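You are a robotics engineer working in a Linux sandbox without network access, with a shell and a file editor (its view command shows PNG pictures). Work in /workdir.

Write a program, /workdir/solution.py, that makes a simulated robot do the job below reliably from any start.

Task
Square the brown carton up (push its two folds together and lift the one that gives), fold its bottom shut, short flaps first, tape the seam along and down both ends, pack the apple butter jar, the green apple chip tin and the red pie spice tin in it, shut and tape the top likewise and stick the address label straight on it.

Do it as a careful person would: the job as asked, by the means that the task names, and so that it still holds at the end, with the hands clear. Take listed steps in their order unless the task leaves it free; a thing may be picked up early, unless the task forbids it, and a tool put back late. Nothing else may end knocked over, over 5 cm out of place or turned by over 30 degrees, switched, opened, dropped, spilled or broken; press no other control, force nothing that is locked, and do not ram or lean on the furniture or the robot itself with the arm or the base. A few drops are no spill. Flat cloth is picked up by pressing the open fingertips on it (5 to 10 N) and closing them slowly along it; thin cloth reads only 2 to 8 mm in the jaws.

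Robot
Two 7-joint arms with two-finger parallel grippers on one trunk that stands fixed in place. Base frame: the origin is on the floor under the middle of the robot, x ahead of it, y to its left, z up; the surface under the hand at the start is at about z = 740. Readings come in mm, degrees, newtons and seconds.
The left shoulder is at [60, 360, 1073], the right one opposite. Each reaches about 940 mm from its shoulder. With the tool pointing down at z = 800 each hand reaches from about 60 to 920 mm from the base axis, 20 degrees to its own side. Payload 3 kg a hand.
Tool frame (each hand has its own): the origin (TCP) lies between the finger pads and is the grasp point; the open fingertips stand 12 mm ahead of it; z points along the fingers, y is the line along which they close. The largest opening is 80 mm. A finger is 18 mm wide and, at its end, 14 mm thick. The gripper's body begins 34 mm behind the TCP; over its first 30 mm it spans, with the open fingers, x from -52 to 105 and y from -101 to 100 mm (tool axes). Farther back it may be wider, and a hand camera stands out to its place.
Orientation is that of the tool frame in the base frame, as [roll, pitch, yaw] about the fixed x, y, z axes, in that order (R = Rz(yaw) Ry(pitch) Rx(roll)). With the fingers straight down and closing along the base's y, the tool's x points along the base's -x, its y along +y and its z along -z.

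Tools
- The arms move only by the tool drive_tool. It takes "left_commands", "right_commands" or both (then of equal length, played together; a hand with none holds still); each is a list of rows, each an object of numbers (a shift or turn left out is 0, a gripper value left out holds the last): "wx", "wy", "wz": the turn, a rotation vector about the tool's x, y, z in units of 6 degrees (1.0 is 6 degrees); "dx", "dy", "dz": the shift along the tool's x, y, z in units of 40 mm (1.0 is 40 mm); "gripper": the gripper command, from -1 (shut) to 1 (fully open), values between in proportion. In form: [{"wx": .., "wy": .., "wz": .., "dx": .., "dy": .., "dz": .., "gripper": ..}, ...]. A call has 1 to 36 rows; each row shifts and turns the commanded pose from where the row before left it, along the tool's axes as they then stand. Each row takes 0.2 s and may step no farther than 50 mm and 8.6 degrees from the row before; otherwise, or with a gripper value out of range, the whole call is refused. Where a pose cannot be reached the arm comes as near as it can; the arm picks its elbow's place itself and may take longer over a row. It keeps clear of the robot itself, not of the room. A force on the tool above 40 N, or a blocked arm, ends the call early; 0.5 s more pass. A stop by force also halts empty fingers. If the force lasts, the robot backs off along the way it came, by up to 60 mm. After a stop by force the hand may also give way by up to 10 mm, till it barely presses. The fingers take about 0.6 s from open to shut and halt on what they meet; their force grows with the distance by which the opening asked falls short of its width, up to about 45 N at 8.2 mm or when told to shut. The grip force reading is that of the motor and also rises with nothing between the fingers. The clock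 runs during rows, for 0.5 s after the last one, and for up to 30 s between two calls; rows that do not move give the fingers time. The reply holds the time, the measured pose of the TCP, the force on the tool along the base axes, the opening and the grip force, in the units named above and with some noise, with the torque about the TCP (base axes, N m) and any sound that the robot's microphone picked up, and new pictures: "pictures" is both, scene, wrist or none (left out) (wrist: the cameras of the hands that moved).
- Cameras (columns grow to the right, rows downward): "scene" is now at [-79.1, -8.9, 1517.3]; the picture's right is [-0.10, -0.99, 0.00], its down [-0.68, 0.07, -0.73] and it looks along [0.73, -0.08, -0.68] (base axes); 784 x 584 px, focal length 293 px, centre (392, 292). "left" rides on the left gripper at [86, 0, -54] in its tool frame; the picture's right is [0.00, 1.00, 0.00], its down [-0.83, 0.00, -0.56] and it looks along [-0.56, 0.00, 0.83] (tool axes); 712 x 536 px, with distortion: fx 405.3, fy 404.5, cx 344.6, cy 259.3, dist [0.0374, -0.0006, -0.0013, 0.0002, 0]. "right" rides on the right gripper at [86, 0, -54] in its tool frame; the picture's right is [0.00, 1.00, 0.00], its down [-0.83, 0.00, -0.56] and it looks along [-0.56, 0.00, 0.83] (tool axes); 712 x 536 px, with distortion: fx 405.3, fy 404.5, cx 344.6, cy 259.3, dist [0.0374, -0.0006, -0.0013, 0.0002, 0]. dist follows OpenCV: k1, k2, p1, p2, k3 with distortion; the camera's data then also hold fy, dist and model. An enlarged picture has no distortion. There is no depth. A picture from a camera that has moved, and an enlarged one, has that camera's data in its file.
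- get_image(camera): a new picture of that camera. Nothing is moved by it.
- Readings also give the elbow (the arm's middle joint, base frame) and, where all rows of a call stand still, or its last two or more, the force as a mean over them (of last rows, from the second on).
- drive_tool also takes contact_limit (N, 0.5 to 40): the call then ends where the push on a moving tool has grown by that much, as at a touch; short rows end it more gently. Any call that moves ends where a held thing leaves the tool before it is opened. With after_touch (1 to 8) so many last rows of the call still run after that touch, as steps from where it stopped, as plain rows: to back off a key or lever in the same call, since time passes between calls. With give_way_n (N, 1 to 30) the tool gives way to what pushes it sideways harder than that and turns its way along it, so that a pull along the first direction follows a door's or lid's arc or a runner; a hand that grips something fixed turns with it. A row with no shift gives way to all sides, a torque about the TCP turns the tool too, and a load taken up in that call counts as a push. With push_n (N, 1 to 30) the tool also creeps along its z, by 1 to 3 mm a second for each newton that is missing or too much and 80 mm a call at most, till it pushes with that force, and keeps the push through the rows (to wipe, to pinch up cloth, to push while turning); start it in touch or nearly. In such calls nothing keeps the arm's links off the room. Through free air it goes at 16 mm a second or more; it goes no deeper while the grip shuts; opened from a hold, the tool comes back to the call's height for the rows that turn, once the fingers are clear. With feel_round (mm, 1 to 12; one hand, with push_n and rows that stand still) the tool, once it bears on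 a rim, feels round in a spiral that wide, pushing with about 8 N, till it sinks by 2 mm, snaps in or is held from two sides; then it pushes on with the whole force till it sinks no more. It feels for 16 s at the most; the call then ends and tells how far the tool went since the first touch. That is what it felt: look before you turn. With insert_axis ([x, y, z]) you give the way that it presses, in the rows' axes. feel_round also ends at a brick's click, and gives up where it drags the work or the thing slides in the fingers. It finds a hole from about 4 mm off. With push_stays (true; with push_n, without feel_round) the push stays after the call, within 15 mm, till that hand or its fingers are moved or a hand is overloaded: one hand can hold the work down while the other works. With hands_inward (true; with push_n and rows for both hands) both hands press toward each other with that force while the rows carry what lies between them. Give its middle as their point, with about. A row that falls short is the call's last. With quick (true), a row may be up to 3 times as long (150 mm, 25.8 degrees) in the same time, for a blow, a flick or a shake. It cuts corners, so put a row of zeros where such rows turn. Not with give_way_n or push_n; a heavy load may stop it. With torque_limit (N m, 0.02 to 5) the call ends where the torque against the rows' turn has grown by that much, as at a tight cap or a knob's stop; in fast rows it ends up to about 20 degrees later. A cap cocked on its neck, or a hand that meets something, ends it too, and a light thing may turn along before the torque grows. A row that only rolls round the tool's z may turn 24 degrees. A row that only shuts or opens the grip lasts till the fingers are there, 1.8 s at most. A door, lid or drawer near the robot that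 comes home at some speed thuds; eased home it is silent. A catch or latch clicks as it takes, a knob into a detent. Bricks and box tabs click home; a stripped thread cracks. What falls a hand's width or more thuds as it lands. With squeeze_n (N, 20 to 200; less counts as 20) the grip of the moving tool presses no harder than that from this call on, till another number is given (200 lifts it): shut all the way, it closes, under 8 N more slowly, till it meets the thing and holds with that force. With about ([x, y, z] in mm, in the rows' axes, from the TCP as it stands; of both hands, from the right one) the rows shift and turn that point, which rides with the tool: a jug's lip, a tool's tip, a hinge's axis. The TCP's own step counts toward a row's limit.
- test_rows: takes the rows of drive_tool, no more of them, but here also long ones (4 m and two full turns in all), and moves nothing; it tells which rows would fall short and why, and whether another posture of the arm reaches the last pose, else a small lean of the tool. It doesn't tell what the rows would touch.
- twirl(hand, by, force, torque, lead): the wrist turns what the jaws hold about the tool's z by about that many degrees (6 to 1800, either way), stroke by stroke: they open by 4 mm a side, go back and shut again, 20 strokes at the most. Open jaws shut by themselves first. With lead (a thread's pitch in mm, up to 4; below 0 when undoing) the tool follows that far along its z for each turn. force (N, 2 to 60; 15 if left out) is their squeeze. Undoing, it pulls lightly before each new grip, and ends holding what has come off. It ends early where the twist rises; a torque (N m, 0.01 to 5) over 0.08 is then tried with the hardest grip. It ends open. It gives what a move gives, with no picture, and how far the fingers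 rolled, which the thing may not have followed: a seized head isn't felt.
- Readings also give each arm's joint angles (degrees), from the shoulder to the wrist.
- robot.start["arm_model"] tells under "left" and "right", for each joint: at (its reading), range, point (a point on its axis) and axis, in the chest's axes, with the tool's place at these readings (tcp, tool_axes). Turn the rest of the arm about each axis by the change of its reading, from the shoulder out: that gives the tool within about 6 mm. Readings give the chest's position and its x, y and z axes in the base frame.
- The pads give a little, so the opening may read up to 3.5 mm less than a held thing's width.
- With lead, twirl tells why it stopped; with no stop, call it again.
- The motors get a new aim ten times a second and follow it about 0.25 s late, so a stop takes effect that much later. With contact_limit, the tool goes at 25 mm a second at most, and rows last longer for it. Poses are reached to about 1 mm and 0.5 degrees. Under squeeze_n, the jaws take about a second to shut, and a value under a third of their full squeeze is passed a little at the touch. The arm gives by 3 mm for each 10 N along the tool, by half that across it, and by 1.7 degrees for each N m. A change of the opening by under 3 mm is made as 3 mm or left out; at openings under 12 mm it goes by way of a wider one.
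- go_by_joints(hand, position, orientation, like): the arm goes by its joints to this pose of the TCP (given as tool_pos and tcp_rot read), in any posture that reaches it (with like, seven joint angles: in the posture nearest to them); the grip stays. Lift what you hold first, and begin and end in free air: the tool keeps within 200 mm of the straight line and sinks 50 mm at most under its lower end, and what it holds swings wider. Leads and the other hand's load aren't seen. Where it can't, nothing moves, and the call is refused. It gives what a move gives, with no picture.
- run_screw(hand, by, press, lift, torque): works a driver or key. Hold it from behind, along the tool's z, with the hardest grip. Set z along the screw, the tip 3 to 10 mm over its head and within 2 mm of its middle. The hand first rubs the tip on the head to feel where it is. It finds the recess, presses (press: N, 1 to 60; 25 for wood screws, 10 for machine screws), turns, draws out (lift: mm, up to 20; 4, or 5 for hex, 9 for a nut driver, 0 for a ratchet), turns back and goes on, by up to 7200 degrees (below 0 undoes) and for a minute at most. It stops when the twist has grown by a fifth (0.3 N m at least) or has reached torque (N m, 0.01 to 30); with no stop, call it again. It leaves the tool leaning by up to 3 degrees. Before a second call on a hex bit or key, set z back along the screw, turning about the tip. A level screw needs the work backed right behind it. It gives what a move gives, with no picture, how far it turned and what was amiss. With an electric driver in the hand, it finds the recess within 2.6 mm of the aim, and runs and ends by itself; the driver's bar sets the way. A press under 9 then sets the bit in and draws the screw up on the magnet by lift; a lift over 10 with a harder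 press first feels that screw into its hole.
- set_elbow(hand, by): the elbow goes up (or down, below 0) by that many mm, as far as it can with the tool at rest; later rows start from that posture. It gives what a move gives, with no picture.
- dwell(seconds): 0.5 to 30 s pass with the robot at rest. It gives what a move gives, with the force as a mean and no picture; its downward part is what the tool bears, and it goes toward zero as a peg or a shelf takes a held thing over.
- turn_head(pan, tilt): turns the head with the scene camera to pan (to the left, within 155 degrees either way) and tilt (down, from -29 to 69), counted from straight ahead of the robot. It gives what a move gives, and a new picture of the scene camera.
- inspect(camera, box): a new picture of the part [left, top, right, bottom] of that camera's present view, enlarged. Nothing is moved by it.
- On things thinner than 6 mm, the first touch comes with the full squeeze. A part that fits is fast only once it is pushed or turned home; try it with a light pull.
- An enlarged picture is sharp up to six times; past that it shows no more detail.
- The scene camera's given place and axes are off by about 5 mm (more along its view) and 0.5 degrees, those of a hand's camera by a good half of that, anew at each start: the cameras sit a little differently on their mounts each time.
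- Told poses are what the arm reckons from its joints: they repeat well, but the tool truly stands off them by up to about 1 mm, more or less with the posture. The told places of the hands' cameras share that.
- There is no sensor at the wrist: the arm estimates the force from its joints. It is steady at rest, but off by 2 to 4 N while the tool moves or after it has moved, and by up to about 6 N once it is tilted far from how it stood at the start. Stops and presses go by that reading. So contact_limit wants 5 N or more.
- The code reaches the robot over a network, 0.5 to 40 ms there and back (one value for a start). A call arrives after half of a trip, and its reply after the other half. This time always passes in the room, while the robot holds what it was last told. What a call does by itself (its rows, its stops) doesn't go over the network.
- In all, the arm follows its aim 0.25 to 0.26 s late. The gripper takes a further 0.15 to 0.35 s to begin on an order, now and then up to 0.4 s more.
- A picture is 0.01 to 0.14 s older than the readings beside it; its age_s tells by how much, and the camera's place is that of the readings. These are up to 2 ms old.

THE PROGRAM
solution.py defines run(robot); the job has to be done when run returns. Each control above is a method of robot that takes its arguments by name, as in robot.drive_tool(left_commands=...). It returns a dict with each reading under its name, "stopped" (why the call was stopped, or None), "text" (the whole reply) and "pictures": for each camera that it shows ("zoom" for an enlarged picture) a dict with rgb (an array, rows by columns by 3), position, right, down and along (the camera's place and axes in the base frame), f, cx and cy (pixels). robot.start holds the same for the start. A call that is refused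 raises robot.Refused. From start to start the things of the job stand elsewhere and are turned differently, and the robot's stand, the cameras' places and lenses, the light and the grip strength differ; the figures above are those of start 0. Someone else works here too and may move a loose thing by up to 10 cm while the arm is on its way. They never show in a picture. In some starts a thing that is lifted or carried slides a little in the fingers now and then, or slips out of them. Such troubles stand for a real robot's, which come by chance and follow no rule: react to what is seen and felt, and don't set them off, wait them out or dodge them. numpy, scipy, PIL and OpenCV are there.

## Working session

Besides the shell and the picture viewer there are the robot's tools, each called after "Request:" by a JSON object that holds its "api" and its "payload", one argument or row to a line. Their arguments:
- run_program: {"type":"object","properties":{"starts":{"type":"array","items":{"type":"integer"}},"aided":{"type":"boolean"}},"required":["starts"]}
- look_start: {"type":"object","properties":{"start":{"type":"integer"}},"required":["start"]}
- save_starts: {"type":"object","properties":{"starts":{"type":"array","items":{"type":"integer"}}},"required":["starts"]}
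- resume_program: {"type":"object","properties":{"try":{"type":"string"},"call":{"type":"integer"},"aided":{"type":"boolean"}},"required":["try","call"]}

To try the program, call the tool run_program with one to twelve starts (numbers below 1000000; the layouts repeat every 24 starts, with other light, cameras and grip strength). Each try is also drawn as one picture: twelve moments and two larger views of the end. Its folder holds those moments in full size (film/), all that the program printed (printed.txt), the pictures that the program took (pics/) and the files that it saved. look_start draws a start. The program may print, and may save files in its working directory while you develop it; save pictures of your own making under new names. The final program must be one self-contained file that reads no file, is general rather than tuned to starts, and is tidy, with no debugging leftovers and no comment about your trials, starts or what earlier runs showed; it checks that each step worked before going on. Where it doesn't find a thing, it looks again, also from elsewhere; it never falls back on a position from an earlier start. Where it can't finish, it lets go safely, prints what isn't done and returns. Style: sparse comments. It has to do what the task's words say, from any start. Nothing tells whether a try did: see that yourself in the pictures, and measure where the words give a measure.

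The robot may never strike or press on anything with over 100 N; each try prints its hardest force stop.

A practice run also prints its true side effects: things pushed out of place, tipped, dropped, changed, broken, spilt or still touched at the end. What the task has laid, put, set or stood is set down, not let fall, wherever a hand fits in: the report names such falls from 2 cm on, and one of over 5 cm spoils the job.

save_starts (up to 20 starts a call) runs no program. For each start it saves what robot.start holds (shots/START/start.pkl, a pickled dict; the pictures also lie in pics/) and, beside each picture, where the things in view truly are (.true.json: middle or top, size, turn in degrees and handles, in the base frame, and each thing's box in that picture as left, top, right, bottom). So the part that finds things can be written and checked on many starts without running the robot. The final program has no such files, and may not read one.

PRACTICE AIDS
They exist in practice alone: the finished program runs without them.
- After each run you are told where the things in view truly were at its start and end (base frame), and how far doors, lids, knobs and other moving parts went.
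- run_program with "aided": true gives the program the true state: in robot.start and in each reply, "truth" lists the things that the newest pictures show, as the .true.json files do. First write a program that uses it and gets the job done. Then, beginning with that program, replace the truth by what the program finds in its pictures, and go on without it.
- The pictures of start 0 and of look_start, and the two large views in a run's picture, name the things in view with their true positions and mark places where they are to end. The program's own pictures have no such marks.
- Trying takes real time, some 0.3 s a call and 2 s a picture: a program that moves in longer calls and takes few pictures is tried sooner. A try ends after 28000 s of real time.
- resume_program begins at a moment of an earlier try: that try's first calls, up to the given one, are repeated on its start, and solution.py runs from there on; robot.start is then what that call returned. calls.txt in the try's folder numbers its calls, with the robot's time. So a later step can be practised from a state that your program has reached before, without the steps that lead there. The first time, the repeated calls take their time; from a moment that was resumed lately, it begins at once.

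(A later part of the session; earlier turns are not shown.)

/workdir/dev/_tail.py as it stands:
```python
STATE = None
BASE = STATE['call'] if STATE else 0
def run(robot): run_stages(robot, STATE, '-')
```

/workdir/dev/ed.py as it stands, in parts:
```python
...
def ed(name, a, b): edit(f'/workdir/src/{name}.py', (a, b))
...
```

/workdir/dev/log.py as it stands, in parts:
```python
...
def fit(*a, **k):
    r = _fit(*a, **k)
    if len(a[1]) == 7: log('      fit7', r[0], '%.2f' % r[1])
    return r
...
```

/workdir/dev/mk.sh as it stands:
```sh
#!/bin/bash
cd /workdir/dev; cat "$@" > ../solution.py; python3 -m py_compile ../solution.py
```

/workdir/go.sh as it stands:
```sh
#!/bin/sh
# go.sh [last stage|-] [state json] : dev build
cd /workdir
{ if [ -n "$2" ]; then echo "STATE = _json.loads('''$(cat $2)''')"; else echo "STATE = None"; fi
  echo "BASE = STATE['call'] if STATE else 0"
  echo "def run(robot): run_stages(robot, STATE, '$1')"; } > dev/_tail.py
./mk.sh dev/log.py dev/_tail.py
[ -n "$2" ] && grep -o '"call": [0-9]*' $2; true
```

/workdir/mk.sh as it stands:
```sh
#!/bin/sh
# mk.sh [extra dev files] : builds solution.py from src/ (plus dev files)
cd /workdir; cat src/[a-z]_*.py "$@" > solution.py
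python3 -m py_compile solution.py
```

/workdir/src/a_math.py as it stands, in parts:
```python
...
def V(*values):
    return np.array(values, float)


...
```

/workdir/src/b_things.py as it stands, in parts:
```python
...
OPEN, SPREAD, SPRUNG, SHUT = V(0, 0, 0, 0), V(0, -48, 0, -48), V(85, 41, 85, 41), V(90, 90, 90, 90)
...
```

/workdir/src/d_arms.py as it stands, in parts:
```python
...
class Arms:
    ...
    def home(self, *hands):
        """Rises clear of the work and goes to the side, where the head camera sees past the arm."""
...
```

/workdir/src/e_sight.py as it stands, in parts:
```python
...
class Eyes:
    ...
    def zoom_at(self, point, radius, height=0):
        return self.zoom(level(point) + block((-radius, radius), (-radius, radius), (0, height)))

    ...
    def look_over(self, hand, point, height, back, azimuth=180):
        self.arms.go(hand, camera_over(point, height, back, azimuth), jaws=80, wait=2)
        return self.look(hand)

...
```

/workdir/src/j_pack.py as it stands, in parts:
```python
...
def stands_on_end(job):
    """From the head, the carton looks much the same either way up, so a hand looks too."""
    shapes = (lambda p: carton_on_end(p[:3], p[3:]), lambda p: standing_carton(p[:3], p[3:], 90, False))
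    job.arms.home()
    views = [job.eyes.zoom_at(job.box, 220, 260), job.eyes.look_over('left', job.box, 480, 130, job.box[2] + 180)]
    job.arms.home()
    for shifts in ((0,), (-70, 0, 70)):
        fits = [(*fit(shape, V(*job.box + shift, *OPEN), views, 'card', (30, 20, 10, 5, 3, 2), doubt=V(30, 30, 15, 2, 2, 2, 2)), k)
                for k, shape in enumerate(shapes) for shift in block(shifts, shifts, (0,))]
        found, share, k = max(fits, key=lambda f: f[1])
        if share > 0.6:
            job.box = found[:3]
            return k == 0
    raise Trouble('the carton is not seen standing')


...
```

```bash
cd /workdir && cat src/i_tape.py src/k_label.py; cat dev/log.py
```

```text
# ---------------------------------------------------------------- taping

# The hand in the gun's frame. So tilted, the camera's housing backs the handle against the roll's weight.
GUN_GRIP = pose((-36, -18.4, -6), aim(V(sin(13.5), 0, -cos(13.5)), -X))
GUN_SLIDING_GRIP = pose((-45, -18.4, 13), aim(-Z, -X))
ROLLER, ROLLER_RADIUS = V(141.5, -51.9, -1), 12


def locate_gun(job):
    job.gun = job.eyes.search('tape gun', find_gun, 'right')
    T = gun_frame(job.gun) @ GUN_GRIP
    job.arms.go('right', shifted(T, 120 * Z - 29 * heading(job.gun[2])), jaws=50, wait=2)
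    place = best_fit(gun_red_parts, [job.gun], job.eyes.look('right'), 'red', 0.6, reaches=(10, 5, 3, 2))
    if place is None:
        raise Trouble('the tape gun is not where it was')
    job.gun = place


def holds_gun(arms):
    return 16 < arms.opening('right') < 28


def grip_gun(job, grip):
    arms, T = job.arms, gun_frame(job.gun) @ grip
    arms.go('right', pose(level(T[:3, 3], TABLE + 75), T[:3, :3]), jaws=46, step=25)
    if arms.go('right', T, step=10, wait=1, contact_limit=12):
        raise Trouble('the fingers struck the tape gun')
    arms.grip('right', 0)
    if not holds_gun(arms):
        raise Trouble('the fingers missed the tape gun')
    return T


def slide_gun(job, to):
    arms, T = job.arms, grip_gun(job, GUN_SLIDING_GRIP)
    U = gun_frame(to) @ GUN_SLIDING_GRIP
    arms.go('right', [shifted(T, 1.5 * Z), shifted(U, 1.5 * Z), U], step=12, wait=1)
    arms.grip('right', 50, wait=1)
    arms.go('right', shifted(U, 45 * Z), step=20)
    job.gun = to


def room_for_gun(job, near):
    """The nearest place for the gun where the hand that holds it keeps clear of the label feeder."""
    outline = cv2.convexHull(np.vstack(feeder(job.label) + label_sheet(job.label))[:, :2].astype(np.float32))
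    for shift in range(0, 90, 5):
        place = near - shift * Y
        points = carry(gun_frame(place) @ GUN_GRIP, HAND_POINTS)
        if all(cv2.pointPolygonTest(outline, tuple(p[:2]), True) < -14 for p in points[points[:, 2] < LABEL_Z + 8]):
            break
    return place


def take_gun(job):
    """Lifts the gun from wherever it lies; job.gun is then where it is to be put down."""
    locate_gun(job)
    if job.gun_home is None:
        job.gun_home = job.gun
    place = room_for_gun(job, job.gun)
    if apart(place, job.gun) > 7:
        slide_gun(job, place)
        locate_gun(job)
    T = grip_gun(job, GUN_GRIP)
    job.arms.go('right', shifted(T, 120 * Z), step=15, wait=2)
    if not holds_gun(job.arms):
        raise Trouble('the tape gun slipped out of the fingers')
    job.gun = room_for_gun(job, job.gun_home)


def gun_way(job):
    """From over the gun's place to beside the carton. It turns nose down near the robot, where the arm has room."""
    T = gun_frame(job.gun) @ GUN_GRIP
    turning = pose((min(T[0, 3], 630), -400, 985), T[:3, :3])
    return [shifted(T, 120 * Z), turning, shifted(roller_at(job, 20, job.rim() + 70, 0), -200 * Y)]


def put_gun_down(job):
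    arms, T, way = job.arms, gun_frame(job.gun) @ GUN_GRIP, gun_way(job)
    arms.go('right', way[::-1] if arms.aimed['right'][2, 2] > -0.7 else way[0], step=25, turn=6)
    arms.go('right', shifted(T, 0.5 * Z), step=5, wait=2, contact_limit=9)
    arms.grip('right', 46, wait=1)
    arms.go('right', shifted(T, 110 * Z), step=25)


def return_gun(job):
    locate_gun(job)
    if apart(job.gun, job.gun_home) > 100 or abs(wrap(job.gun[2] - job.gun_home[2])) > 20:
        take_gun(job)
        put_gun_down(job)
        locate_gun(job)
    if apart(job.gun, job.gun_home) > 15:
        slide_gun(job, job.gun_home)
        job.gun = job.eyes.search('tape gun', find_gun, 'right')
    job.arms.home()
    if apart(job.gun, job.gun_home) > 25:
        raise Trouble('the tape gun is not back in its place')


def roller_at(job, along, z, lean):
    """The hand's pose for the gun with its roller there on the seam, its handle leaning away from the robot."""
    ahead = heading(job.box[2])
    nose, roll_side = -cos(lean) * Z - sin(lean) * ahead, cos(lean) * ahead - sin(lean) * Z
    R = np.column_stack([nose, roll_side, np.cross(nose, roll_side)])
    return pose(job.on_box(along, 0, z) - R @ ROLLER, R) @ GUN_GRIP


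def hold_flaps(job):
    def hold(dz):
        return pose(job.on_box(-75, 0, job.rim() + 2 + TIP + dz), down(job.box[2] + 180))

    arms = job.arms
    arms.go('left', [hold(110), hold(60)], jaws=70, step=30, wait=1)
    idle = arms.force('left')[2]
    arms.go('left', hold(8), step=8)
    arms.go('left', hold(-7), step=4, wait=2)
    if arms.force('left')[2] - idle < 6:
        raise Trouble('the fingers have not come down on the flaps')


def hold_from_the_side(job):
    """Once tape holds the far half of the seam, the left hand makes way for the gun."""
    arms, top = job.arms, job.rim() + 1.75
    ahead, left = heading(job.box[2]), heading(job.box[2] + 90)

    def side(dz):
        return touching(aim(-left - Z, left), job.on_box(10, 56, top + dz), Z)

    T = arms.aimed['left']
    arms.go('left', shifted(T, 25 * Z), step=8)
    arms.go('left', [shifted(T, 40 * Z + 60 * left - 20 * ahead), shifted(T, 60 * Z + 160 * left - 20 * ahead),
                     shifted(side(60), 110 * left), side(25)], jaws=60)
    arms.go('left', side(-10), step=8, wait=2)


def run_tape(job):
    """Up the far wall, along the seam and down the near wall, where a tilt of the gun cuts the tape.

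    The roller is felt onto each face and lifted round the corners, on which it would jam.
    """
    arms, top, ahead = job.arms, job.rim() + 1.75, heading(job.box[2])
    wall, shut = HALF_LENGTH + CARD / 2 + ROLLER_RADIUS, arms.opening('right')

    def at(along, dz, lean, sag=0):
        T = roller_at(job, along, top + dz, lean)
        return turned(T, T[:3, 3], np.cross(Z, ahead), -sag)

    def pried():
        """The angle by which the gun has turned between the jaws, going by their opening."""
        return (arms.opening('right') - shut) / 0.26

    def bear(way, normal, push, give):
        """How far into the face the roller is aimed to push so hard, with give mm for a newton.

        It pushes harder while no tape is heard to rip off the roll. Where the push pries the jaws open
        first, it also tells how much more would be needed.
        """
        idle, width, depth = arms.force('right') @ normal, arms.opening('right'), push * give * 0.7
        rips = arms.heard['rip']
        for _ in range(6):
            arms.go('right', way(depth), step=4, wait=2)
            missing = (push + 4 * (arms.heard['rip'] == rips) - (arms.force('right') @ normal - idle)) * give
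            if missing < 1.5 * give:
                return depth + min(missing, 0), 0
            if arms.opening('right') > width + 0.35:
                return depth, 5
            depth += min(missing, 4)
        raise Trouble('the roller does not bear on the carton')

    def roll(*way):
        if arms.go('right', way, step=5, wait=1, contact_limit=15):
            raise Trouble('the tape gun caught on the carton')

    arms.go('right', gun_way(job), step=25, turn=6)
    for harder in (0, 3, 6):
        arms.go('right', at(140, 45, -4), step=25, turn=6)
        arms.go('right', at(wall + 14, -47, -4), step=20, wait=2)
        depth, more = bear(lambda d: at(wall - d, -47, -4), ahead, 6.5, 1.1)
        snaps, far = arms.heard['snap'], wall - depth - more - harder
        roll(at(far, -10, -4), at(far, -2, -4), at(far + 4, 20, -4))
        arms.go('right', at(94, 20, 5), step=6, turn=4, wait=2)
        high = ROLLER_RADIUS - bear(lambda d: at(94, ROLLER_RADIUS - d, 5), Z, 8, 0.5)[0]
        if arms.heard['snap'] == snaps:
            break
        arms.go('right', at(94, 45, 5), step=10)
    roll(at(20, high, 15))
    hold_from_the_side(job)
    roll(at(-40, high - 1, 8), at(-98, high - 1.5, 5))
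    # The flatter the gun lies, the less the wall's push pries a weak grip open.
    flat = np.interp(arms.squeeze('right'), (20, 30), (-76, -64))
    arms.go('right', [at(-108, high + 6, 0), at(-wall - 4, high, -30), at(-wall - 7, -9, flat)], step=12, turn=5, wait=2)
    sag = pried()
    depth, more = bear(lambda d: at(d - wall, -9, flat, sag), -ahead, 6.5, 0.7)
    roll(at(depth + more / 2 - wall, -50, flat, sag))
    for depth, lean in ((50, -52), (50, -42), (50, -38), (50, -35), (48, -31)):
        arms.go('right', at(2 - wall, -depth, lean, pried()), turn=3, wait=1)
        if 'snap' in arms.last['text']:
            break
    arms.go('right', shifted(arms.aimed['right'], -28 * ahead), step=15)
    job.tape_run = True


def leave_seam(job):
    """The gun comes off the carton before the hand that steadies it."""
    arms, top = job.arms, job.rim() + 1.75
    roller = carry(arms.aimed['right'] @ inverse(GUN_GRIP), ROLLER)
    over_carton = roller[1] > job.box[1] - 100
    if over_carton:
        arms.go('right', shifted(arms.aimed['right'], max(0, top + 45 - roller[2]) * Z), step=15)
    T = arms.aimed['left']
    arms.go('left', [shifted(T, 70 * Z), shifted(T, 100 * Z + 80 * heading(job.box[2] + 90)), HOME['left']], step=30)
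    if over_carton:
        arms.go('right', roller_at(job, -60, top + 80, 0), step=25, turn=6)


def taped(job, view, stations, least):
    """Whether at nearly all the stations (along, z) the carton's middle differs in colour from its sides."""
    def colours(across):
        points = np.array([[job.on_box(along, b, z) for b in across] for along, z in stations])
        return np.log(np.median(sample(view.rgb, view.project(points)), axis=1) + 10)

    sides = (colours(range(-55, -36, 2)) + colours(range(37, 56, 2))) / 2
    return (np.linalg.norm(colours(range(-12, 13, 2)) - sides, axis=1) > least).mean() > 0.9


def seam_taped(job, view):
    stations = [(along, job.rim() + 1.75) for along in range(-90, 91, 6)]
    return job.flaps[[LEFT, RIGHT]].min() > 70 and taped(job, view, stations, 0.09)


def fully_taped(job):
    def end_taped(view, along):
        return taped(job, view, [(along, top - depth) for depth in range(12, 36, 2)], 0.4)

    view, _ = locate_standing(job, SHUT, SPRUNG, close=True)
    top, wall = job.rim() + 1.75, HALF_LENGTH + CARD / 2
    if not (seam_taped(job, view) and end_taped(view, -wall)):
        return False
    aside = pose(job.on_box(40, 120, top + 120), down(job.box[2] + 100))
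    job.arms.go('left', aside, jaws=80)
    view = job.eyes.look_over('left', job.on_box(wall, 0, 0), top - TABLE + 110, 75, job.box[2] + 15)
    job.arms.go('left', aside)
    return end_taped(view, wall)


def tape_seam(job):
    if not (job.tape_run and fully_taped(job)):
        locate_standing(job, SPRUNG, SHUT, close=True)
        job.attempt(take_gun)
        try:
            hold_flaps(job)
            run_tape(job)
        finally:
            leave_seam(job)
            if holds_gun(job.arms):
                put_gun_down(job)
        if not fully_taped(job):
            job.tape_run = False
            raise Trouble('the tape does not run along the seam and down both ends')
    job.tape_run = False


# ---------------------------------------------------------------- the label

LABEL_ACROSS = -28  # as on the leaflet, it lies toward the front wall


# skew: how far the fingers are turned from the label's length, in the plane of their pads
Pinch = namedtuple('Pinch', 'hand skew')


def pinch_at(pinch, tip, azimuth, pitch):
    """One finger over the other, their tips at that point and the camera on the arm's own side."""
    R = aim(cos(pitch) * heading(azimuth) - sin(pitch) * Z, heading(azimuth + (90 if pinch.hand == 'left' else -90)))
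    R = rot(sin(pitch) * heading(azimuth) + cos(pitch) * Z, pinch.skew) @ R
    return pose(tip - TIP * R[:, 2], R)


def locate_label(job):
    arms, place = job.arms, job.eyes.search('address label', find_label, 'right')
    hand = 'right' if leeway('right', camera_over(place, 270, 110, place[2] + 180)) > 8 else 'left'
    if hand == 'left':
        arms.go('right', ASIDE)
    view = job.eyes.look_over(hand, place, 270, 110, place[2] + 180)
    arms.home(hand)
    place = best_fit(label_sheet, [place], view, 'white', 0.6, reaches=(8, 4, 2))
    if place is None:
        raise Trouble('the address label is not where it was')
    job.label = place


def at_feeder(job, pinch, along, dz):
    place = job.label
    return pinch_at(pinch, level(place, LABEL_Z + dz) + (along - 41) * heading(place[2]), place[2], 42)


def at_carton(job, pinch, along, dz):
    return pinch_at(pinch, job.on_box(54 + along, LABEL_ACROSS, job.rim() + 2 + dz), job.box[2], 40)


def choose_pinch(job):
    """Turns a wrist over above the carton, and finds a pinch in which it gets to the feeder and back."""
    def room_in_joints(hand):
        return wrist_over(hand, at_feeder(job, Pinch(hand, 0), -14, 0))[0]

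    arms = job.arms
    for hand in sorted(HANDS, key=room_in_joints, reverse=True):
        with contextlib.suppress(OutOfReach):
            if hand == 'left':
                arms.go('right', ASIDE)
            T = at_carton(job, Pinch(hand, 0), -90, 165)
            arms.swing(hand, T, wrist_over(hand, T)[1])
            for pinch in (Pinch(hand, skew) for skew in (0, -8, -15, 8, 15, -22)):
                way = [at_feeder(job, pinch, *leg) for leg in ((10, 150), (-24, 45), (-24, 0), (0, 0), (46, 112), (46, 162))]
                way += [at_carton(job, pinch, *leg) for leg in ((-57, 130), (-57, 76), (-93, 19), (-130, 24))]
                if arms.reaches(hand, way):
                    return pinch
        arms.home(hand)
    raise Trouble('neither hand gets at the address label')


def take_label(job):
    """Pinches the end that stands out from the feeder and peels the label back off its liner."""
    def white_on_feeder():
        points = carry(standing(job.label, LABEL_Z), block(range(-20, 41, 5), range(-25, 26, 5), (0,)))
        return share_of(job.eyes.look(hand), 'white', points)

    locate_label(job)
    pinch = choose_pinch(job)
    arms, hand, at = job.arms, pinch.hand, partial(at_feeder, job, pinch)
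    arms.go(hand, [at(10, 150), at(-14, 45)], jaws=40, step=25)
    arms.go(hand, [at(-14, 3), at(0, 0)], step=8, wait=1)
    before = white_on_feeder()
    if before < 0.25:
        raise Trouble('the address label is not under the fingers')
    arms.go(hand, at(4.5, 15), jaws=26, step=3, wait=1)
    arms.grip(hand, 0, wait=3)
    arms.go(hand, [at(n - n * cos(45), n * sin(45)) for n in (48, 88, 128, 158)], step=8, wait=2)
    if white_on_feeder() > before / 2:
        arms.grip(hand, 40)
        raise Trouble('the address label has stayed on the feeder')
    return pinch


def stick_label(job):
    """Lets the hanging end land first and lays the rest down from there."""
    locate_standing(job, SHUT, close=True)
    pinch = job.attempt(take_label)
    arms, hand, at = job.arms, pinch.hand, partial(at_carton, job, pinch)
    arms.go(hand, [shifted(arms.aimed[hand], 50 * Z), at(-57, 130), at(-57, 88)], step=25, wait=3)
    arms.go(hand, [at(-57, 76), at(-68, 66), at(-80, 47), at(-89, 28), at(-93, 19)], step=4, wait=1)
    arms.grip(hand, 20, wait=3)
    arms.go(hand, [at(-105, 21), at(-125, 24)], step=3, wait=1)
    arms.go(hand, at(-130, 70), step=10)


def label_on_top(job):
    """The label's place on the carton: along, across and the angle to the seam."""
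    view = locate_standing(job, SHUT, close=True)[1]
    top = standing(job.box, job.rim() + 2)
    plan = Plan((job.box[0] - 110, job.box[0] + 110), (job.box[1] - 80, job.box[1] + 80), top[2, 3])
    sheets = plan.blobs((plan.tone(view, 'card') < 0.3) & (plan.tone(view, 'white') > 0.55), 4000, 10, 14)
    starts = [V(0, LABEL_ACROSS, 0)] + [V(*carry(inverse(top), level(m))[:2], wrap(a - job.box[2], 180))
                                        for m, a, _, _ in map(rectangle, sheets[:1])]
    place = best_fit(lambda p: placed(top @ pose(-LABEL_Z * Z), label_sheet(p)), starts, view, 'white', 0.6)
    if place is None:
        raise Trouble('the address label is not seen on the carton')
    return place


def press_label(job):
    arms = job.arms
    along, across, _ = label_on_top(job)
    for offset in (42, 14, -14, -42):
        T = pose(job.on_box(along + offset, across, job.rim() + 2 + TIP), down(job.box[2] + 180))
        arms.go('left', shifted(T, 14 * Z), jaws=30, step=25)
        arms.go('left', shifted(T, -4 * Z), step=5, wait=2)
        arms.go('left', shifted(T, 14 * Z), step=8)
    skew = label_on_top(job)[2]
    if abs(skew) > 5:
        print(f'The label lies {abs(skew):.0f} degrees askew.')


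# ---- dev logging
import json as _json, traceback as _tb
np.set_printoptions(precision=1, suppress=True, linewidth=200)
SEEN = {}
LOG = open('log.txt', 'w')
def log(*a): print(*a, file=LOG, flush=True)
def both(*a): print(*a); log(*a)
class Spy:
    def __init__(self, robot): self.r, self.n, self.start, self.t, self.Refused = robot, 0, robot.start, 0, robot.Refused
    def __getattr__(self, name):
        def f(**kw):
            r = getattr(self.r, name)(**kw); self.n += 1; self.t = r.get('time_s', self.t)
            T = {t['name']: t for t in r.get('truth', [])}
            who = [f'{x.name}:{x.lineno}' for x in _tb.extract_stack()[:-1] if x.name not in ('call', 'move', 'go', 'grip', 'look', 'zoom', 'zoom_at', 'attempt', 'run', '<module>', '_run_code', '_run_module_as_main', 'run_path', '_run_module_code')][-2:]
            s = f'{self.n + BASE} [{self.t:.1f}] {name[:5]} ' + '>'.join(who)
            if name in ('inspect', 'get_image'):
                SEEN.clear(); SEEN.update(T)
                c = T.get('brown carton')
                s += ' ' + ' '.join(f"{n[13:].replace(' flap','').replace('bottom','B').replace('top','T')}={v['now']}" for n, v in sorted(T.items()) if 'now' in v and abs(v['now']) > .9 and 'back wall' not in n) + (f" {c['centre']} {c['yaw']} {c['tilt']}" if c else '')
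            elif name != 'test_rows':
                for h in HANDS:
                    if h + '_commands' in kw or kw.get('hand') == h or name == 'dwell':
                        s += f" |{h[0]} p" + ','.join(f'{v:.1f}' for v in r[h+'_tool_pos']) + ' F' + ','.join(f'{v:.1f}' for v in r[h+'_force']) + (' T' + ','.join(f'{v:.2f}' for v in r[h+'_torque']) if 'tape' in s or 'bear' in s or 'exp' in s else '') + f" o{r[h+'_opening']:.1f} g{r[h+'_grasp_force']:.0f} q" + ','.join(f'{v:.0f}' for v in r[h+'_joint angles'])
                if r['stopped']: s += f" STOP {r['stopped']}"
                s += ' ' + ' '.join(l[:170] for l in r['text'].split('\n') if not l.startswith(('time_s','left_','right_','left joints','right joints','chest','head','stops so far','stopped in','hardest')))
            log(s)
            return r
        return f
def dump(job, name, n):
    d = dict(lenses={k: (l.grey.tolist(), l.error.tolist()) for k, l in job.eyes.lenses.items()},
             table=[float(job.eyes.table.front), float(job.eyes.table.left), None if job.eyes.table.leaflet is None else job.eyes.table.leaflet.tolist()],
             goods={g.name: list(map(float, p)) for g, p in job.goods.items()}, site=[job.site.work.tolist(), job.site.flat.tolist(), float(job.site.shelf)],
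             call=n, stage=name, bottom_up=job.bottom_up, flaps=list(map(float, job.flaps)), packed={g.name: float(a) for g, a in job.packed.items()}, **{k: getattr(job, k).tolist() for k in ('box', 'gun', 'gun_home', 'label') if getattr(job, k) is not None})
    _json.dump(d, open(f'state_{name}.json', 'w'))
def restore(job, d):
    for k, (g, e) in d['lenses'].items(): job.eyes.lenses[k].grey, job.eyes.lenses[k].error = V(*g), V(*e)
    t = d['table']; job.eyes.table = Table(t[0], t[1], None if t[2] is None else np.array(t[2]))
    job.goods = {g: V(*d['goods'][g.name]) for g in GOODS if g.name in d['goods']}
    job.site = Site(V(*d['site'][0]), V(*d['site'][1]), d['site'][2])
    for k in ('box', 'gun', 'gun_home', 'label'): setattr(job, k, V(*d[k]) if k in d else None)
    job.bottom_up = d.get('bottom_up', True); job.flaps = V(*d.get('flaps', OPEN)); job.packed = {g: d['packed'][g.name] for g in GOODS if g.name in d.get('packed', {})}
    job.eyes.wide = job.eyes.look('scene')
_locate_box = Job.locate_box
def _logged_box(self, name, *a, **k):
    r = _locate_box(self, name, *a, **k); log('      box', name, self.box, r[0]); return r
Job.locate_box = _logged_box
_print = print
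def print(*a, **k):
    _print(*a, **k)
    if 'file' not in k: log('!!', *a)
def both(*a): print(*a)
def _wrap(name, show=lambda a, r: r):
    f = globals()[name]
    def g(*a, **k):
        r = f(*a, **k); log('      ' + name, show(a, r)); return r
    globals()[name] = g
_wrap('choose_pinch'); _wrap('look_for'); _wrap('plan_raising', lambda a, r: r and np.array(r)); _wrap('plan_aside', lambda a, r: np.array(r[1:])); _wrap('locate_standing', lambda a, r: a[0].flaps); _wrap('taped'); _wrap('label_on_top'); _wrap('goods_inside', lambda a, r: {g.colour: round(float(v), 1) for g, v in r.items()})
NAMES = 'look room square stand fold1 tape1 tip upright spread jar green red erect fold2 tape2 label press gunback'.split()
def run_stages(robot, state=None, last=None):
    spy = Spy(robot); job = Job(spy); stages = list(zip(NAMES, STEPS))
    if state:
        restore(job, state); stages = stages[NAMES.index(state['stage']) + 1:]
    for name, (_, f, tries) in stages:
        try: job.attempt(f, tries)
        except Exception as t:
            print(f'FAILED {name} at call {spy.n + BASE}: {t!r}'); log(_tb.format_exc()); return job
        dump(job, name, spy.n + BASE); log(f'== {name} done, call {spy.n + BASE}, t={spy.t:.0f} box {job.box}')
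        if name == last: break
    print(f'done to {name}, call {spy.n + BASE}')
    return job
_put = put_gun_down
def put_gun_down(job):
    job.eyes.look('right'); _put(job)
_hold = hold_flaps
def hold_flaps(job):
    job.eyes.look('right'); _hold(job)
_fit = fit
def fit(*a, **k):
    r = _fit(*a, **k)
    if len(a[1]) == 7: log('      fit7', r[0], '%.2f' % r[1])
    return r
def best_fit(shape, starts, view, colour, least, **options):
    fits = [fit(shape, start, [view], colour, **options) for start in starts]
    place, share = max(fits, key=lambda f: f[1], default=(None, 0))
    st = [x.name for x in _tb.extract_stack()[:-1] if x.name not in ('g', '_logged_box', '<lambda>')]
    log(f'      margin {st[-2]}>{st[-1]} {colour} {share:.2f} {least}')
    return place if share >= least else None
_taped = taped
def taped(job, view, stations, least):
    def colours(across):
        points = np.array([[job.on_box(along, b, z) for b in across] for along, z in stations])
        return np.log(np.median(sample(view.rgb, view.project(points)), axis=1) + 10)
    sides = (colours(range(-55, -36, 2)) + colours(range(37, 56, 2))) / 2
    log(f'      margin taped{len(stations)} x {np.percentile(np.linalg.norm(colours(range(-12, 13, 2)) - sides, axis=1), 10):.2f} {least}')
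    return _taped(job, view, stations, least)
_share_of = share_of
def share_of(view, colour, points):
    r = _share_of(view, colour, points)
    if colour == 'white': log(f'      margin white_on_feeder x {r:.2f} 0.25')
    return r
```

```bash
cd /workdir && cat dev/ed.py; ls runs/082_start121 runs/082_start121/pics | head -40; grep -n "== \|FAILED\|!!" runs/082_start121/log.txt | head -30; cat lib.py | head -80
```

```text
def edit(f, *pairs):
    s=open(f).read()
    for a,b in pairs:
        assert s.count(a)==1, (f,a,s.count(a))
        s=s.replace(a,b)
    open(f,'w').write(s)
def between(f,a,b,new):
    s=open(f).read(); i=s.index(a); j=s.index(b,i) if b else len(s)
    open(f,'w').write(s[:i]+new+s[j:])

def ed(name, a, b): edit(f'/workdir/src/{name}.py', (a, b))
def btw(name, a, b, new): between(f'/workdir/src/{name}.py', a, b, new)
runs/082_start121:
calls.txt
film
film.png
log.txt
pics
printed.txt
solution.py
state_fold1.json
state_look.json
state_room.json
state_square.json
state_stand.json
state_tape1.json

runs/082_start121/pics:
000_left.json
000_left.png
000_right.json
000_right.png
000_scene.json
000_scene.png
002_scene.json
002_scene.png
003_zoom.json
003_zoom.png
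005_left.json
005_left.png
008_left.json
008_left.png
012_right.json
012_right.png
014_right.json
014_right.png
017_zoom.json
017_zoom.png
018_zoom.json
018_zoom.png
019_zoom.json
019_zoom.png
27:== look done, call 18, t=23 box [ 731.2 -110.4  -90. ]
84:!! Trying again: the apple butter jar is not where it was
117:== room done, call 68, t=100 box [ 731.2 -110.4  -90. ]
148:== square done, call 96, t=200 box [647.4 -30.4 -90.2]
165:== stand done, call 107, t=223 box [644.2 -14.8  -3.1]
226:== fold1 done, call 152, t=340 box [648.3 -15.1  -3.4]
308:== tape1 done, call 217, t=483 box [649.5 -14.7  -3. ]
341:!! Trying again: the carton has not turned over
352:!! Trying again: the carton is not seen standing
377:!! FAILED tip at call 250: Trouble('the carton is not seen standing')
import glob, json, os, sys, time, pickle
for f in sorted(glob.glob('/workdir/src/[a-y]_*.py')): exec(compile(open(f).read(), f, 'exec'))
import tools
np.set_printoptions(precision=1, suppress=True, linewidth=200)
def draw(view, solids, img=None, col=(0,255,255)):
    img = np.clip(view.rgb,0,255).astype(np.uint8) if img is None else img
    for s in solids:
        h = cv2.convexHull(view.project(s).astype(np.float32))
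        cv2.polylines(img, [np.round(h*16).astype(np.int32)], True, col, 1, cv2.LINE_AA, 4)
    return img
def show(view, colour, solids, reach=4, k=2, tone=False):
    t=view.tone(colour); o=Outline(view,t,solids,reach); uv=o.points(np.vstack(solids))
    img=(np.dstack([t]*3)*200 if tone else np.clip(view.rgb,0,255)).astype(np.uint8)
    img=cv2.resize(img,None,fx=k,fy=k,interpolation=cv2.INTER_LINEAR)
    for a,b,keep in zip(uv,o.edge,o.keep):
        if keep:
            cv2.circle(img,tuple(((a+.5)*k).astype(int)),1,(0,255,255),-1); cv2.circle(img,tuple(((b+.5)*k).astype(int)),1,(255,0,0),-1)
    lo=np.maximum(uv.min(0)-25,0).astype(int)*k; hi=(uv.max(0)+25).astype(int)*k
    return img[lo[1]:hi[1],lo[0]:hi[0]]
def sheet(ims,cols,w,name='v/a.png'):
    ims=[cv2.resize(a,(w,int(a.shape[0]*w/a.shape[1])),interpolation=cv2.INTER_AREA) for a in ims]
    rows=[]
    for i in range(0,len(ims),cols):
        r=ims[i:i+cols]; h=max(a.shape[0] for a in r); row=np.zeros((h,w*cols,3),np.uint8)
        for j,a in enumerate(r): row[:a.shape[0],j*w:(j+1)*w]=a
        rows.append(row)
    tools.save('/workdir/'+name,np.vstack(rows))
def true_things(i):
    T={}
    for f in glob.glob(f'/workdir/shots/{i%24}/pics/*.true.json'):
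        for t in json.load(open(f))['things']: T[t['name']]=t
    return T
def true_flat(i):
    T=true_things(i)
    if 'brown carton' in T: c=T['brown carton']; return V(*(V(*c['centre'])+70*heading(c['yaw']))[:2],c['yaw'])
    c=T['brown carton inside']; y=c['yaw']; p=V(*c.get('centre',c.get('top')))+45*heading(y+90)+70*heading(y); return V(p[0],p[1],y)
def pics(d,kind): return [tools.load(f) for f in sorted(glob.glob(f'/workdir/{d}/pics/*_{kind}.png')) if not os.path.basename(f).startswith('000')]
def state(run, stage='look'): return json.load(open(glob.glob(f'/workdir/runs/{run}/state_{stage}.json')[0]))
def view_of(run, name):
    cam = name.split('_')[1]; cam = 'scene' if cam == 'zoom' else cam
    L = Lens(6, .6); g, e = state(run)['lenses'][cam]; L.grey, L.error = V(*g), V(*e)
    return View(tools.load(f'/workdir/runs/{run}/pics/{name}.png'), L)
import re
def shots(run):
    """[(log line index, picture name)] for every picture the program took, and the log lines"""
    L = open(f'/workdir/runs/{run}/log.txt').read().split('\n')
    idx = [i for i, l in enumerate(L) if re.match(r'\d+ \[[\d.]+\] (get_i|inspe|turn_)', l)]
    names = sorted((os.path.basename(f)[:-4] for f in glob.glob(f'/workdir/runs/{run}/pics/*.png') if not os.path.basename(f).startswith('000')), key=lambda s: int(s.split('_')[0]))
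    assert len(idx) == len(names), (len(idx), len(names))
    return list(zip(idx, names)), L
def nums(s): return V(*map(float, re.findall(r'-?\d+\.?\d*', s)))
class FakeJob(Job):
    def __init__(self, box, bottom_up): self.box, self.bottom_up = V(*box), bottom_up
```

```bash
cd /workdir/dev && python3 - <<'E'
from ed import *
ed('j_pack', "job.eyes.look_over('left', job.box, 480, 130, job.box[2] + 180)]", "job.eyes.look_over('left', job.box, 450, 220, job.box[2] + 90)]")
ed('j_pack', """        fits = [(*fit(shape, V(*job.box + shift, *OPEN), views, 'card', (30, 20, 10, 5, 3, 2), doubt=V(30, 30, 15, 2, 2, 2, 2)), k)
""", """        fits = [(*fit(shape, V(*job.box + shift, *OPEN), views, 'card', **options), k)
""")
ed('j_pack', """    job.arms.home()
    views = [job.eyes.zoom_at(job.box, 220, 260)""", """    options = dict(reaches=(30, 20, 10, 5, 3, 3), doubt=V(30, 30, 15, 2, 2, 2, 2), slack=3)
    job.arms.home()
    views = [job.eyes.zoom_at(job.box, 220, 260)""")
ed('j_pack', "so a hand looks too.", "so a hand looks from the side too.")
E
cd /workdir; ./go.sh spread runs/082_start121/state_tape1.json; sed -n 308,377p runs/082_start121/log.txt | cut -c1-200 | grep -v "drive\|go_by" | head -50
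```

```text
"call": 217
== tape1 done, call 217, t=483 box [649.5 -14.7  -3. ]
219 [486.1] inspe tip_on_end:1672>stands_on_end:1658  [644.0, -88.0, 861.0] -3.0 90
221 [489.7] get_i stands_on_end:1658>look_over:756 back B=90.3 front B=90.3 front T=1.1 left B=89.9 left wall=89.9 right B=89.9 right wall=89.9 [644.0, -88.0, 861.0] -3.0 90
      fit7 [673.9 -23.2  -3.6  -8.9  -3.    0.    4.9] 0.36
      fit7 [648.2 -19.   -3.8   1.8  -2.9   3.1   5.6] 0.70
223 [493.0] inspe _logged_box:2008>locate_box:847  [644.0, -88.0, 861.0] -3.0 90
      margin locate_standing>locate_box card 0.89 0.7
225 [496.8] get_i locate_box:855>look_over:756 back B=90.3 front B=90.3 front T=1.1 left B=89.9 left wall=89.9 right B=89.9 right wall=89.9 [644.0, -88.0, 861.0] -3.0 90
      box standing [649.3 -14.8  -3. ] [92.5 86.  90.  86.8 90.2]
      locate_standing [85.  86.  85.  86.8]
      margin taped31 x 0.48 0.09
      taped True
237 [523.7] inspe tip_on_end:1695>stands_on_end:1658 back T=1.3 left wall=89.9 [675.0, 29.0, 843.0] 87.0 90
239 [526.8] get_i stands_on_end:1658>look_over:756 back B=90.2 back T=1.3 front B=90.2 front T=1.0 left B=89.9 left wall=89.9 right B=89.9 [675.0, 29.0, 843.0] 87.0 90
      fit7 [678.  101.5  -2.9   2.3   3.9   0.6   2.6] 0.58
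      fit7 [661.5 101.6  -1.9  10.9  -6.3   0.   -4.2] 0.68
!! Trying again: the carton has not turned over
241 [529.8] inspe tip_on_end:1672>stands_on_end:1658 back T=1.3 left wall=89.9 [675.0, 29.0, 843.0] 87.0 90
243 [533.1] get_i stands_on_end:1658>look_over:756 back B=90.2 back T=1.3 front B=90.2 front T=1.0 left B=89.9 left wall=89.9 right B=89.9 [675.0, 29.0, 843.0] 87.0 90
      fit7 [678.2 101.3  -2.9   2.    3.6   0.2   2.7] 0.56
      fit7 [661.4 101.5  -1.8  10.   -6.4  -1.4  -4. ] 0.62
245 [536.0] inspe _logged_box:2008>locate_box:847 back T=1.3 left wall=89.9 [675.0, 29.0, 843.0] 87.0 90
      margin locate_standing>locate_box card 0.65 0.7
246 [536.0] inspe _logged_box:2008>locate_box:847 back T=1.3 left wall=89.9 [675.0, 29.0, 843.0] 87.0 90
      margin locate_standing>locate_box card 0.66 0.7
!! Trying again: the carton is not seen standing
247 [536.0] inspe tip_on_end:1672>stands_on_end:1658 back T=1.3 left wall=89.9 [675.0, 29.0, 843.0] 87.0 90
249 [540.0] get_i stands_on_end:1658>look_over:756 back B=90.2 back T=1.3 front B=90.2 front T=1.0 left B=89.9 left wall=89.9 right B=89.9 [675.0, 29.0, 843.0] 87.0 90
      fit7 [678.6 101.5  -2.9   1.6   3.7   0.5   2.8] 0.56
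      fit7 [661.5 101.6  -1.8   6.4  -6.5  -1.3  -3.9] 0.58
      fit7 [587.4  61.4   0.1   0.3  -0.2   0.   -0. ] 0.00
      fit7 [589.2 104.3  -3.1  -0.5   0.    0.    0. ] 0.17
      fit7 [575.9 191.3  -0.4  -0.6  -1.1   0.    0. ] 0.06
      fit7 [677.3  57.3  -7.1  -0.4  -0.3   0.    0. ] 0.23
      fit7 [678.6 101.5  -2.9   1.6   3.7   0.5   2.8] 0.56
      fit7 [681.6 185.   -2.9   2.3   0.    0.    0. ] 0.15
      fit7 [681.7   9.4   6.    0.5   0.1   0.    0. ] 0.09
      fit7 [678.6 101.5  -2.9   1.6   3.7   0.5   2.8] 0.56
      fit7 [682.2 184.4  -3.9   2.3  -0.3   0.    0.2] 0.14
      fit7 [569.5  57.6   0.2   0.   -0.3   0.    0. ] 0.00
      fit7 [569.4 104.7  -1.8   0.   -6.3   0.   -2.8] 0.39
      fit7 [562.7 191.2   7.   -0.1  -0.1   0.    0. ] 0.05
      fit7 [659.9  54.8  -1.4   4.5  -0.3   0.    0. ] 0.08
      fit7 [661.5 101.6  -1.8   6.4  -6.5  -1.3  -3.9] 0.58
      fit7 [668.7 195.2  -5.5   0.7  -0.8   1.2   0. ] 0.08
      fit7 [739.7  54.8 -13.6   0.    0.2   0.    0. ] 0.01
      fit7 [669.2 102.4  -2.   -1.5  -5.6   0.   -4.7] 0.42
      fit7 [694.1 178.8 -24.1   5.    0.8   0.4   0.5] 0.02
!! FAILED tip at call 250: Trouble('the carton is not seen standing')
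```

Request:
{"api": "resume_program", "payload": {
  "try": "082_start121",
  "call": 217,
  "aided": true
}}

```text
start 121: the program ran to its end; ended at 587 s after 50 calls; force stops 0; side effects: none; picture: runs/083_start121/film.png
truly, at the start (base frame, mm): brown carton middle [730.0, -40.0, 742.0], turned -90.0 degrees; apple butter jar middle [653.0, 194.0, 773.0], turned -56.0 degrees; brown carton inside top [685.0, -40.0, 813.0], turned -90.0 degrees; green apple chip tin middle [687.0, 276.0, 775.0], turned 80.0 degrees; red pie spice tin middle [719.0, 100.0, 767.0], turned -21.0 degrees; address label middle [650.0, -390.0, 815.0], turned -90.0 degrees; brown carton left bottom flap middle [648.0, -10.0, 748.0], turned to 0.0 degrees (shut 90.0, open 0.0); brown carton back bottom flap middle [644.0, -180.0, 751.0], turned to 0.0 degrees (shut 90.0, open 0.0); brown carton right bottom flap middle [648.0, -210.0, 744.0], turned to -0.0 degrees (shut 90.0, open 0.0); brown carton left wall middle [730.0, -10.0, 748.0], turned to 2.0 degrees (shut 90.0, open 0.0); brown carton front bottom flap middle [644.0, -40.0, 742.0], turned to 0.0 degrees (shut 90.0, open 0.0); label feeder middle [676.0, -390.0, 777.0], turned -90.0 degrees; brown carton left top flap middle [812.0, -10.0, 748.0], turned to 0.0 degrees (shut 90.0, open 0.0); brown carton back wall middle [730.0, -180.0, 751.0], turned to 178.0 degrees (shut 90.0, open 0.0); brown carton front top flap middle [816.0, -40.0, 742.0], turned to 0.0 degrees (shut 90.0, open 0.0)
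truly, at the end (base frame, mm): brown carton middle [642.0, -88.0, 792.0], turned 176.0 degrees; apple butter jar middle [809.0, 373.0, 773.0], turned -56.0 degrees; brown carton inside top [647.0, -16.0, 748.0], turned 176.0 degrees; green apple chip tin middle [608.0, 373.0, 775.0], turned 50.0 degrees; red pie spice tin middle [709.0, 375.0, 767.0], turned 24.0 degrees; address label middle [650.0, -390.0, 815.0], turned -90.0 degrees; label feeder middle [676.0, -390.0, 777.0], turned -90.0 degrees; brown carton front top flap middle [640.0, -114.0, 867.0], turned to -48.3 degrees (shut 90.0, open 0.0)
truly, parts that move: brown carton left bottom flap turns from 90 (shut) to 0 (open) degrees: 0 at the start, 0 to 110.8 on the way, 89.9 at the end; brown carton back bottom flap turns from 90 (shut) to 0 (open) degrees: 0 at the start, -15.8 to 90.3 on the way, 90.3 at the end; brown carton right bottom flap turns from 90 (shut) to 0 (open) degrees: -0 at the start, -0 to 113.9 on the way, 89.9 at the end; brown carton left wall turns from 90 (shut) to 0 (open) degrees: 2 at the start, 2 to 135 on the way, 89.8 at the end; brown carton front bottom flap turns from 90 (shut) to 0 (open) degrees: 0 at the start, -0.6 to 90.3 on the way, 90.3 at the end; brown carton left top flap turns from 90 (shut) to 0 (open) degrees: 0 at the start, -8.8 to 0.2 on the way, 0.2 at the end; brown carton back wall turns from 90 (shut) to 0 (open) degrees: 178 at the start, 45 to 178 on the way, 90.2 at the end; brown carton front top flap turns from 90 (shut) to 0 (open) degrees: 0 at the start, -95.8 to 2.3 on the way, -48.3 at the end
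done to spread, call 267
```

```bash
cd /workdir; grep -B1 -A1 "stands_on_end" runs/083_start121/log.txt | cut -c1-160 | head -0; grep "fit7\|== " runs/083_start121/log.txt; ls runs/083_start121/pics
```

```text
      fit7 [667.9  -9.7  -4.4  -2.    3.1   9.6  -1.2] 0.32
      fit7 [647.1 -10.7  -3.9   1.5  -0.1   0.8   2.2] 0.95
      fit7 [677.5 100.8  -3.5   2.8   1.6   0.7   0.6] 0.99
      fit7 [661.2 102.1  -3.   -8.1  -7.4 -13.7   0.7] 0.43
== tip done, call 241, t=529 box [677.5 100.8  -3.5]
      fit7 [677.1 100.8  -3.5   3.2   1.7   0.6   1.5] 0.97
      fit7 [661.3 102.1  -3.   -8.1  -7.4 -14.2   0.7] 0.42
      fit7 [655.6 -11.6  -4.1   7.7  14.2  27.1  -3. ] 0.33
      fit7 [646.5 -15.   -3.1   1.1   1.6   1.    1.7] 1.00
== upright done, call 259, t=564 box [647.9 -15.1  -3.2]
== spread done, call 267, t=587 box [647.4 -16.4  -3.9]
256_scene.json
256_scene.png
258_zoom.json
258_zoom.png
260_left.json
260_left.png
262_zoom.json
262_zoom.png
264_left.json
264_left.png
277_zoom.json
277_zoom.png
279_left.json
279_left.png
281_zoom.json
281_zoom.png
283_left.json
283_left.png
295_zoom.json
295_zoom.png
297_left.json
297_left.png
299_zoom.json
299_zoom.png
300_zoom.json
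300_zoom.png
303_left.json
303_left.png
308_zoom.json
308_zoom.png
```

```bash
cd /workdir; grep -n -B6 -A12 "STOP" runs/082_start132/log.txt | cut -c1-330 | head -60; cat runs/082_start132/printed.txt
```

```text
108-68 [110.6] drive square_up:1225>slide_carton:1092 |l p613.1,39.5,764.0 F3.4,-0.1,10.3 o79.8 g0 q16,44,14,105,-18,33,42 
109-69 [112.1] drive square_up:1225>slide_carton:1094 |l p610.3,39.8,876.6 F-2.1,0.2,0.9 o79.8 g0 q14,31,18,107,-13,44,39 
110-70 [116.0] drive locate_flat_carton:838>home:701 |l p450.2,450.7,1049.3 F-0.9,-1.9,-2.5 o79.8 g0 q-9,-24,-4,147,-2,57,-12 
111-71 [116.0] inspe slide_carton:1077>locate_flat_carton:839  [614.0, 105.0, 742.0] -89.0 0
112-72 [119.4] drive square_up:1228>break_open:1149 |l p610.5,227.3,880.8 F0.2,-0.4,-2.4 o44.8 g0 q7,19,7,124,-4,37,-73 |r p617.4,-135.4,887.1 F-0.2,0.0,1.6 o36.0 g0 q6,23,14,120,25,35,-4 
113-73 [120.7] drive square_up:1228>break_open:1150 |l p609.8,227.9,786.1 F-0.4,0.1,-1.9 o44.8 g0 q8,31,5,123,-6,26,-71 |r p618.4,-136.2,798.6 F-1.4,0.6,2.3 o36.0 g0 q6,34,14,118,27,26,-8 
114:74 [122.8] drive square_up:1228>break_open:1151 |l p610.4,228.6,752.3 F-0.4,-2.5,-1.3 o44.9 g0 q8,36,5,121,-7,23,-70 |r p617.9,-136.5,767.7 F-1.1,2.2,-0.6 o36.0 g0 q5,38,15,117,27,23,-9 STOP stopped in row 7 (left hand): the force on the tool passed its limit at 40 N (the readings are from after the stop); the commanded pose
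115-!! Trying again: a finger struck the flat carton
116-75 [124.5] drive run_stages:2027>let_go:717 |l p610.2,229.2,812.3 F-0.9,0.0,-1.6 o44.8 g0 q7,28,6,123,-6,29,-71 
117-76 [126.2] drive run_stages:2027>let_go:717 |r p617.6,-156.8,823.8 F-1.2,1.8,-0.4 o36.0 g0 q3,30,14,120,27,28,-9 
118-77 [130.6] drive let_go:720>home:701 |l p449.9,450.4,1050.6 F-0.9,-1.5,-2.0 o44.8 g0 q-13,-24,-0,147,0,57,-13 
119-78 [134.1] drive let_go:720>home:701 |r p449.4,-449.8,1049.8 F-0.6,2.4,1.4 o36.0 g0 q-12,-24,-1,147,-0,57,-13 
120-79 [134.1] inspe _logged_box:2008>locate_box:847  [614.0, 105.0, 742.0] -89.0 0
121-      margin locate_lying>locate_box card 0.99 0.7
122-      box lying [615.2  34.8 -88.7] [1.7]
123-80 [134.1] inspe slide_carton:1077>locate_flat_carton:839  [614.0, 105.0, 742.0] -89.0 0
124-81 [137.7] drive square_up:1228>break_open:1149 |l p610.6,227.8,880.2 F-0.9,-0.9,-1.0 o44.8 g0 q4,20,10,124,-6,38,-71 |r p620.3,-136.0,887.4 F-1.6,1.0,1.3 o36.0 g0 q5,23,14,120,25,35,-3 
125-82 [139.0] drive square_up:1228>break_open:1150 |l p609.6,228.4,786.1 F-1.4,0.5,-2.0 o44.8 g0 q5,32,8,122,-9,27,-69 |r p619.9,-136.4,798.6 F-1.5,1.7,1.8 o36.0 g0 q5,34,15,118,26,26,-7 
126-83 [141.3] drive square_up:1228>break_open:1151 |l p610.0,228.2,752.2 F-1.4,-1.1,1.0 o44.8 g0 q6,36,7,121,-10,24,-68 |r p619.8,-136.8,769.4 F-1.5,0.7,2.2 o36.0 g0 q5,38,15,116,26,23,-8 
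--
447-312 [650.3] drive pack_good:1777>approach:946 |l p601.7,373.7,820.9 F-0.8,-0.6,-1.4 o80.0 g0 q-6,24,4,126,-4,32,2 
448-313 [650.3] get_i pack_good:1777>approach:947 back B=90.2 back T=-48.8 front B=90.2 left B=89.9 left wall=89.9 right wall=89.9 [610.0, -63.0, 792.0] -179.0 90
449-314 [652.2] drive pack_good:1777>take_good:956 |l p604.9,378.8,792.3 F-2.6,-1.2,-0.7 o80.0 g0 q-6,29,4,125,-4,29,2 
450-315 [654.2] drive pack_good:1777>take_good:958 |l p604.9,378.8,792.2 F-2.6,-1.2,-0.6 o42.8 g33 q-6,29,4,125,-4,29,2 
451-316 [656.3] drive pack_good:1779>lower_into_box:1792 |l p604.6,378.4,984.3 F-1.3,1.2,-3.3 o42.8 g33 q-7,7,5,123,-1,53,-1 
452-317 [661.0] drive pack_good:1779>lower_into_box:1795 |l p614.4,10.4,871.4 F0.3,-0.2,-1.3 o42.8 g33 q18,35,16,100,-10,49,39 
453:318 [664.4] drive pack_good:1779>lower_into_box:1798 |l p616.8,7.8,820.4 F-0.6,-0.2,1.5 o42.8 g33 q19,40,14,100,-12,43,40 STOP stopped in row 14 (left hand): the force on the tool changed by as much as was asked; the commanded pose now lies on the row's line, as far along as the tool got 
454-319 [665.9] drive pack_good:1779>lower_into_box:1804 |l p617.9,6.7,814.7 F-3.4,-0.6,16.4 o42.8 g33 q20,41,14,100,-12,42,41 
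455-320 [667.8] drive pack_good:1779>lower_into_box:1805 |l p617.8,6.6,813.7 F-4.5,-0.2,18.9 o54.8 g0 q20,41,14,99,-12,42,41 
456-321 [669.7] drive pack_good:1779>lower_into_box:1807 |l p614.3,12.5,973.9 F-1.6,0.4,-2.3 o54.8 g0 q16,26,17,98,-6,60,37 
457-322 [671.0] drive goods_inside:1757>look_over:755 |l p594.4,12.0,1025.0 F-0.4,-0.9,-0.1 o79.8 g0 q17,19,18,101,-6,61,38 
458-323 [671.0] get_i goods_inside:1757>look_over:756 back B=90.2 back T=-48.8 front B=90.2 front T=-48.4 left wall=89.9 right B=89.8 right wall=89.9 [610.0, -63.0, 792.0] -179.0 90
459-      goods_inside {'gold': 61.3, 'green': -49.9, 'red': 3.7}
460-== red done, call 323, t=671 box [608.    9.5   1.3]
461-324 [674.4] drive locate_box:844>home:701 |l p449.6,452.9,1038.8 F-0.4,-2.2,-1.7 o79.8 g0 q-6,-23,-7,147,-3,57,-11 
462-325 [675.2] go_by home:705>swing:681 |l p450.4,450.2,1050.5 F-0.7,-1.2,-2.6 o79.8 g0 q-13,-24,-0,147,-0,57,-13 
463-326 [675.2] inspe _logged_box:2008>locate_box:847 back T=-48.8 front T=-48.4 [610.0, -63.0, 792.0] -179.0 90
464-      margin locate_standing>locate_box card 0.92 0.7
465-      box standing [608.1   9.6   1.3] [  0.9 -48.6   2.  -47.6  90.3]
Trying again: a finger struck the flat carton
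done to gunback, call 488
```

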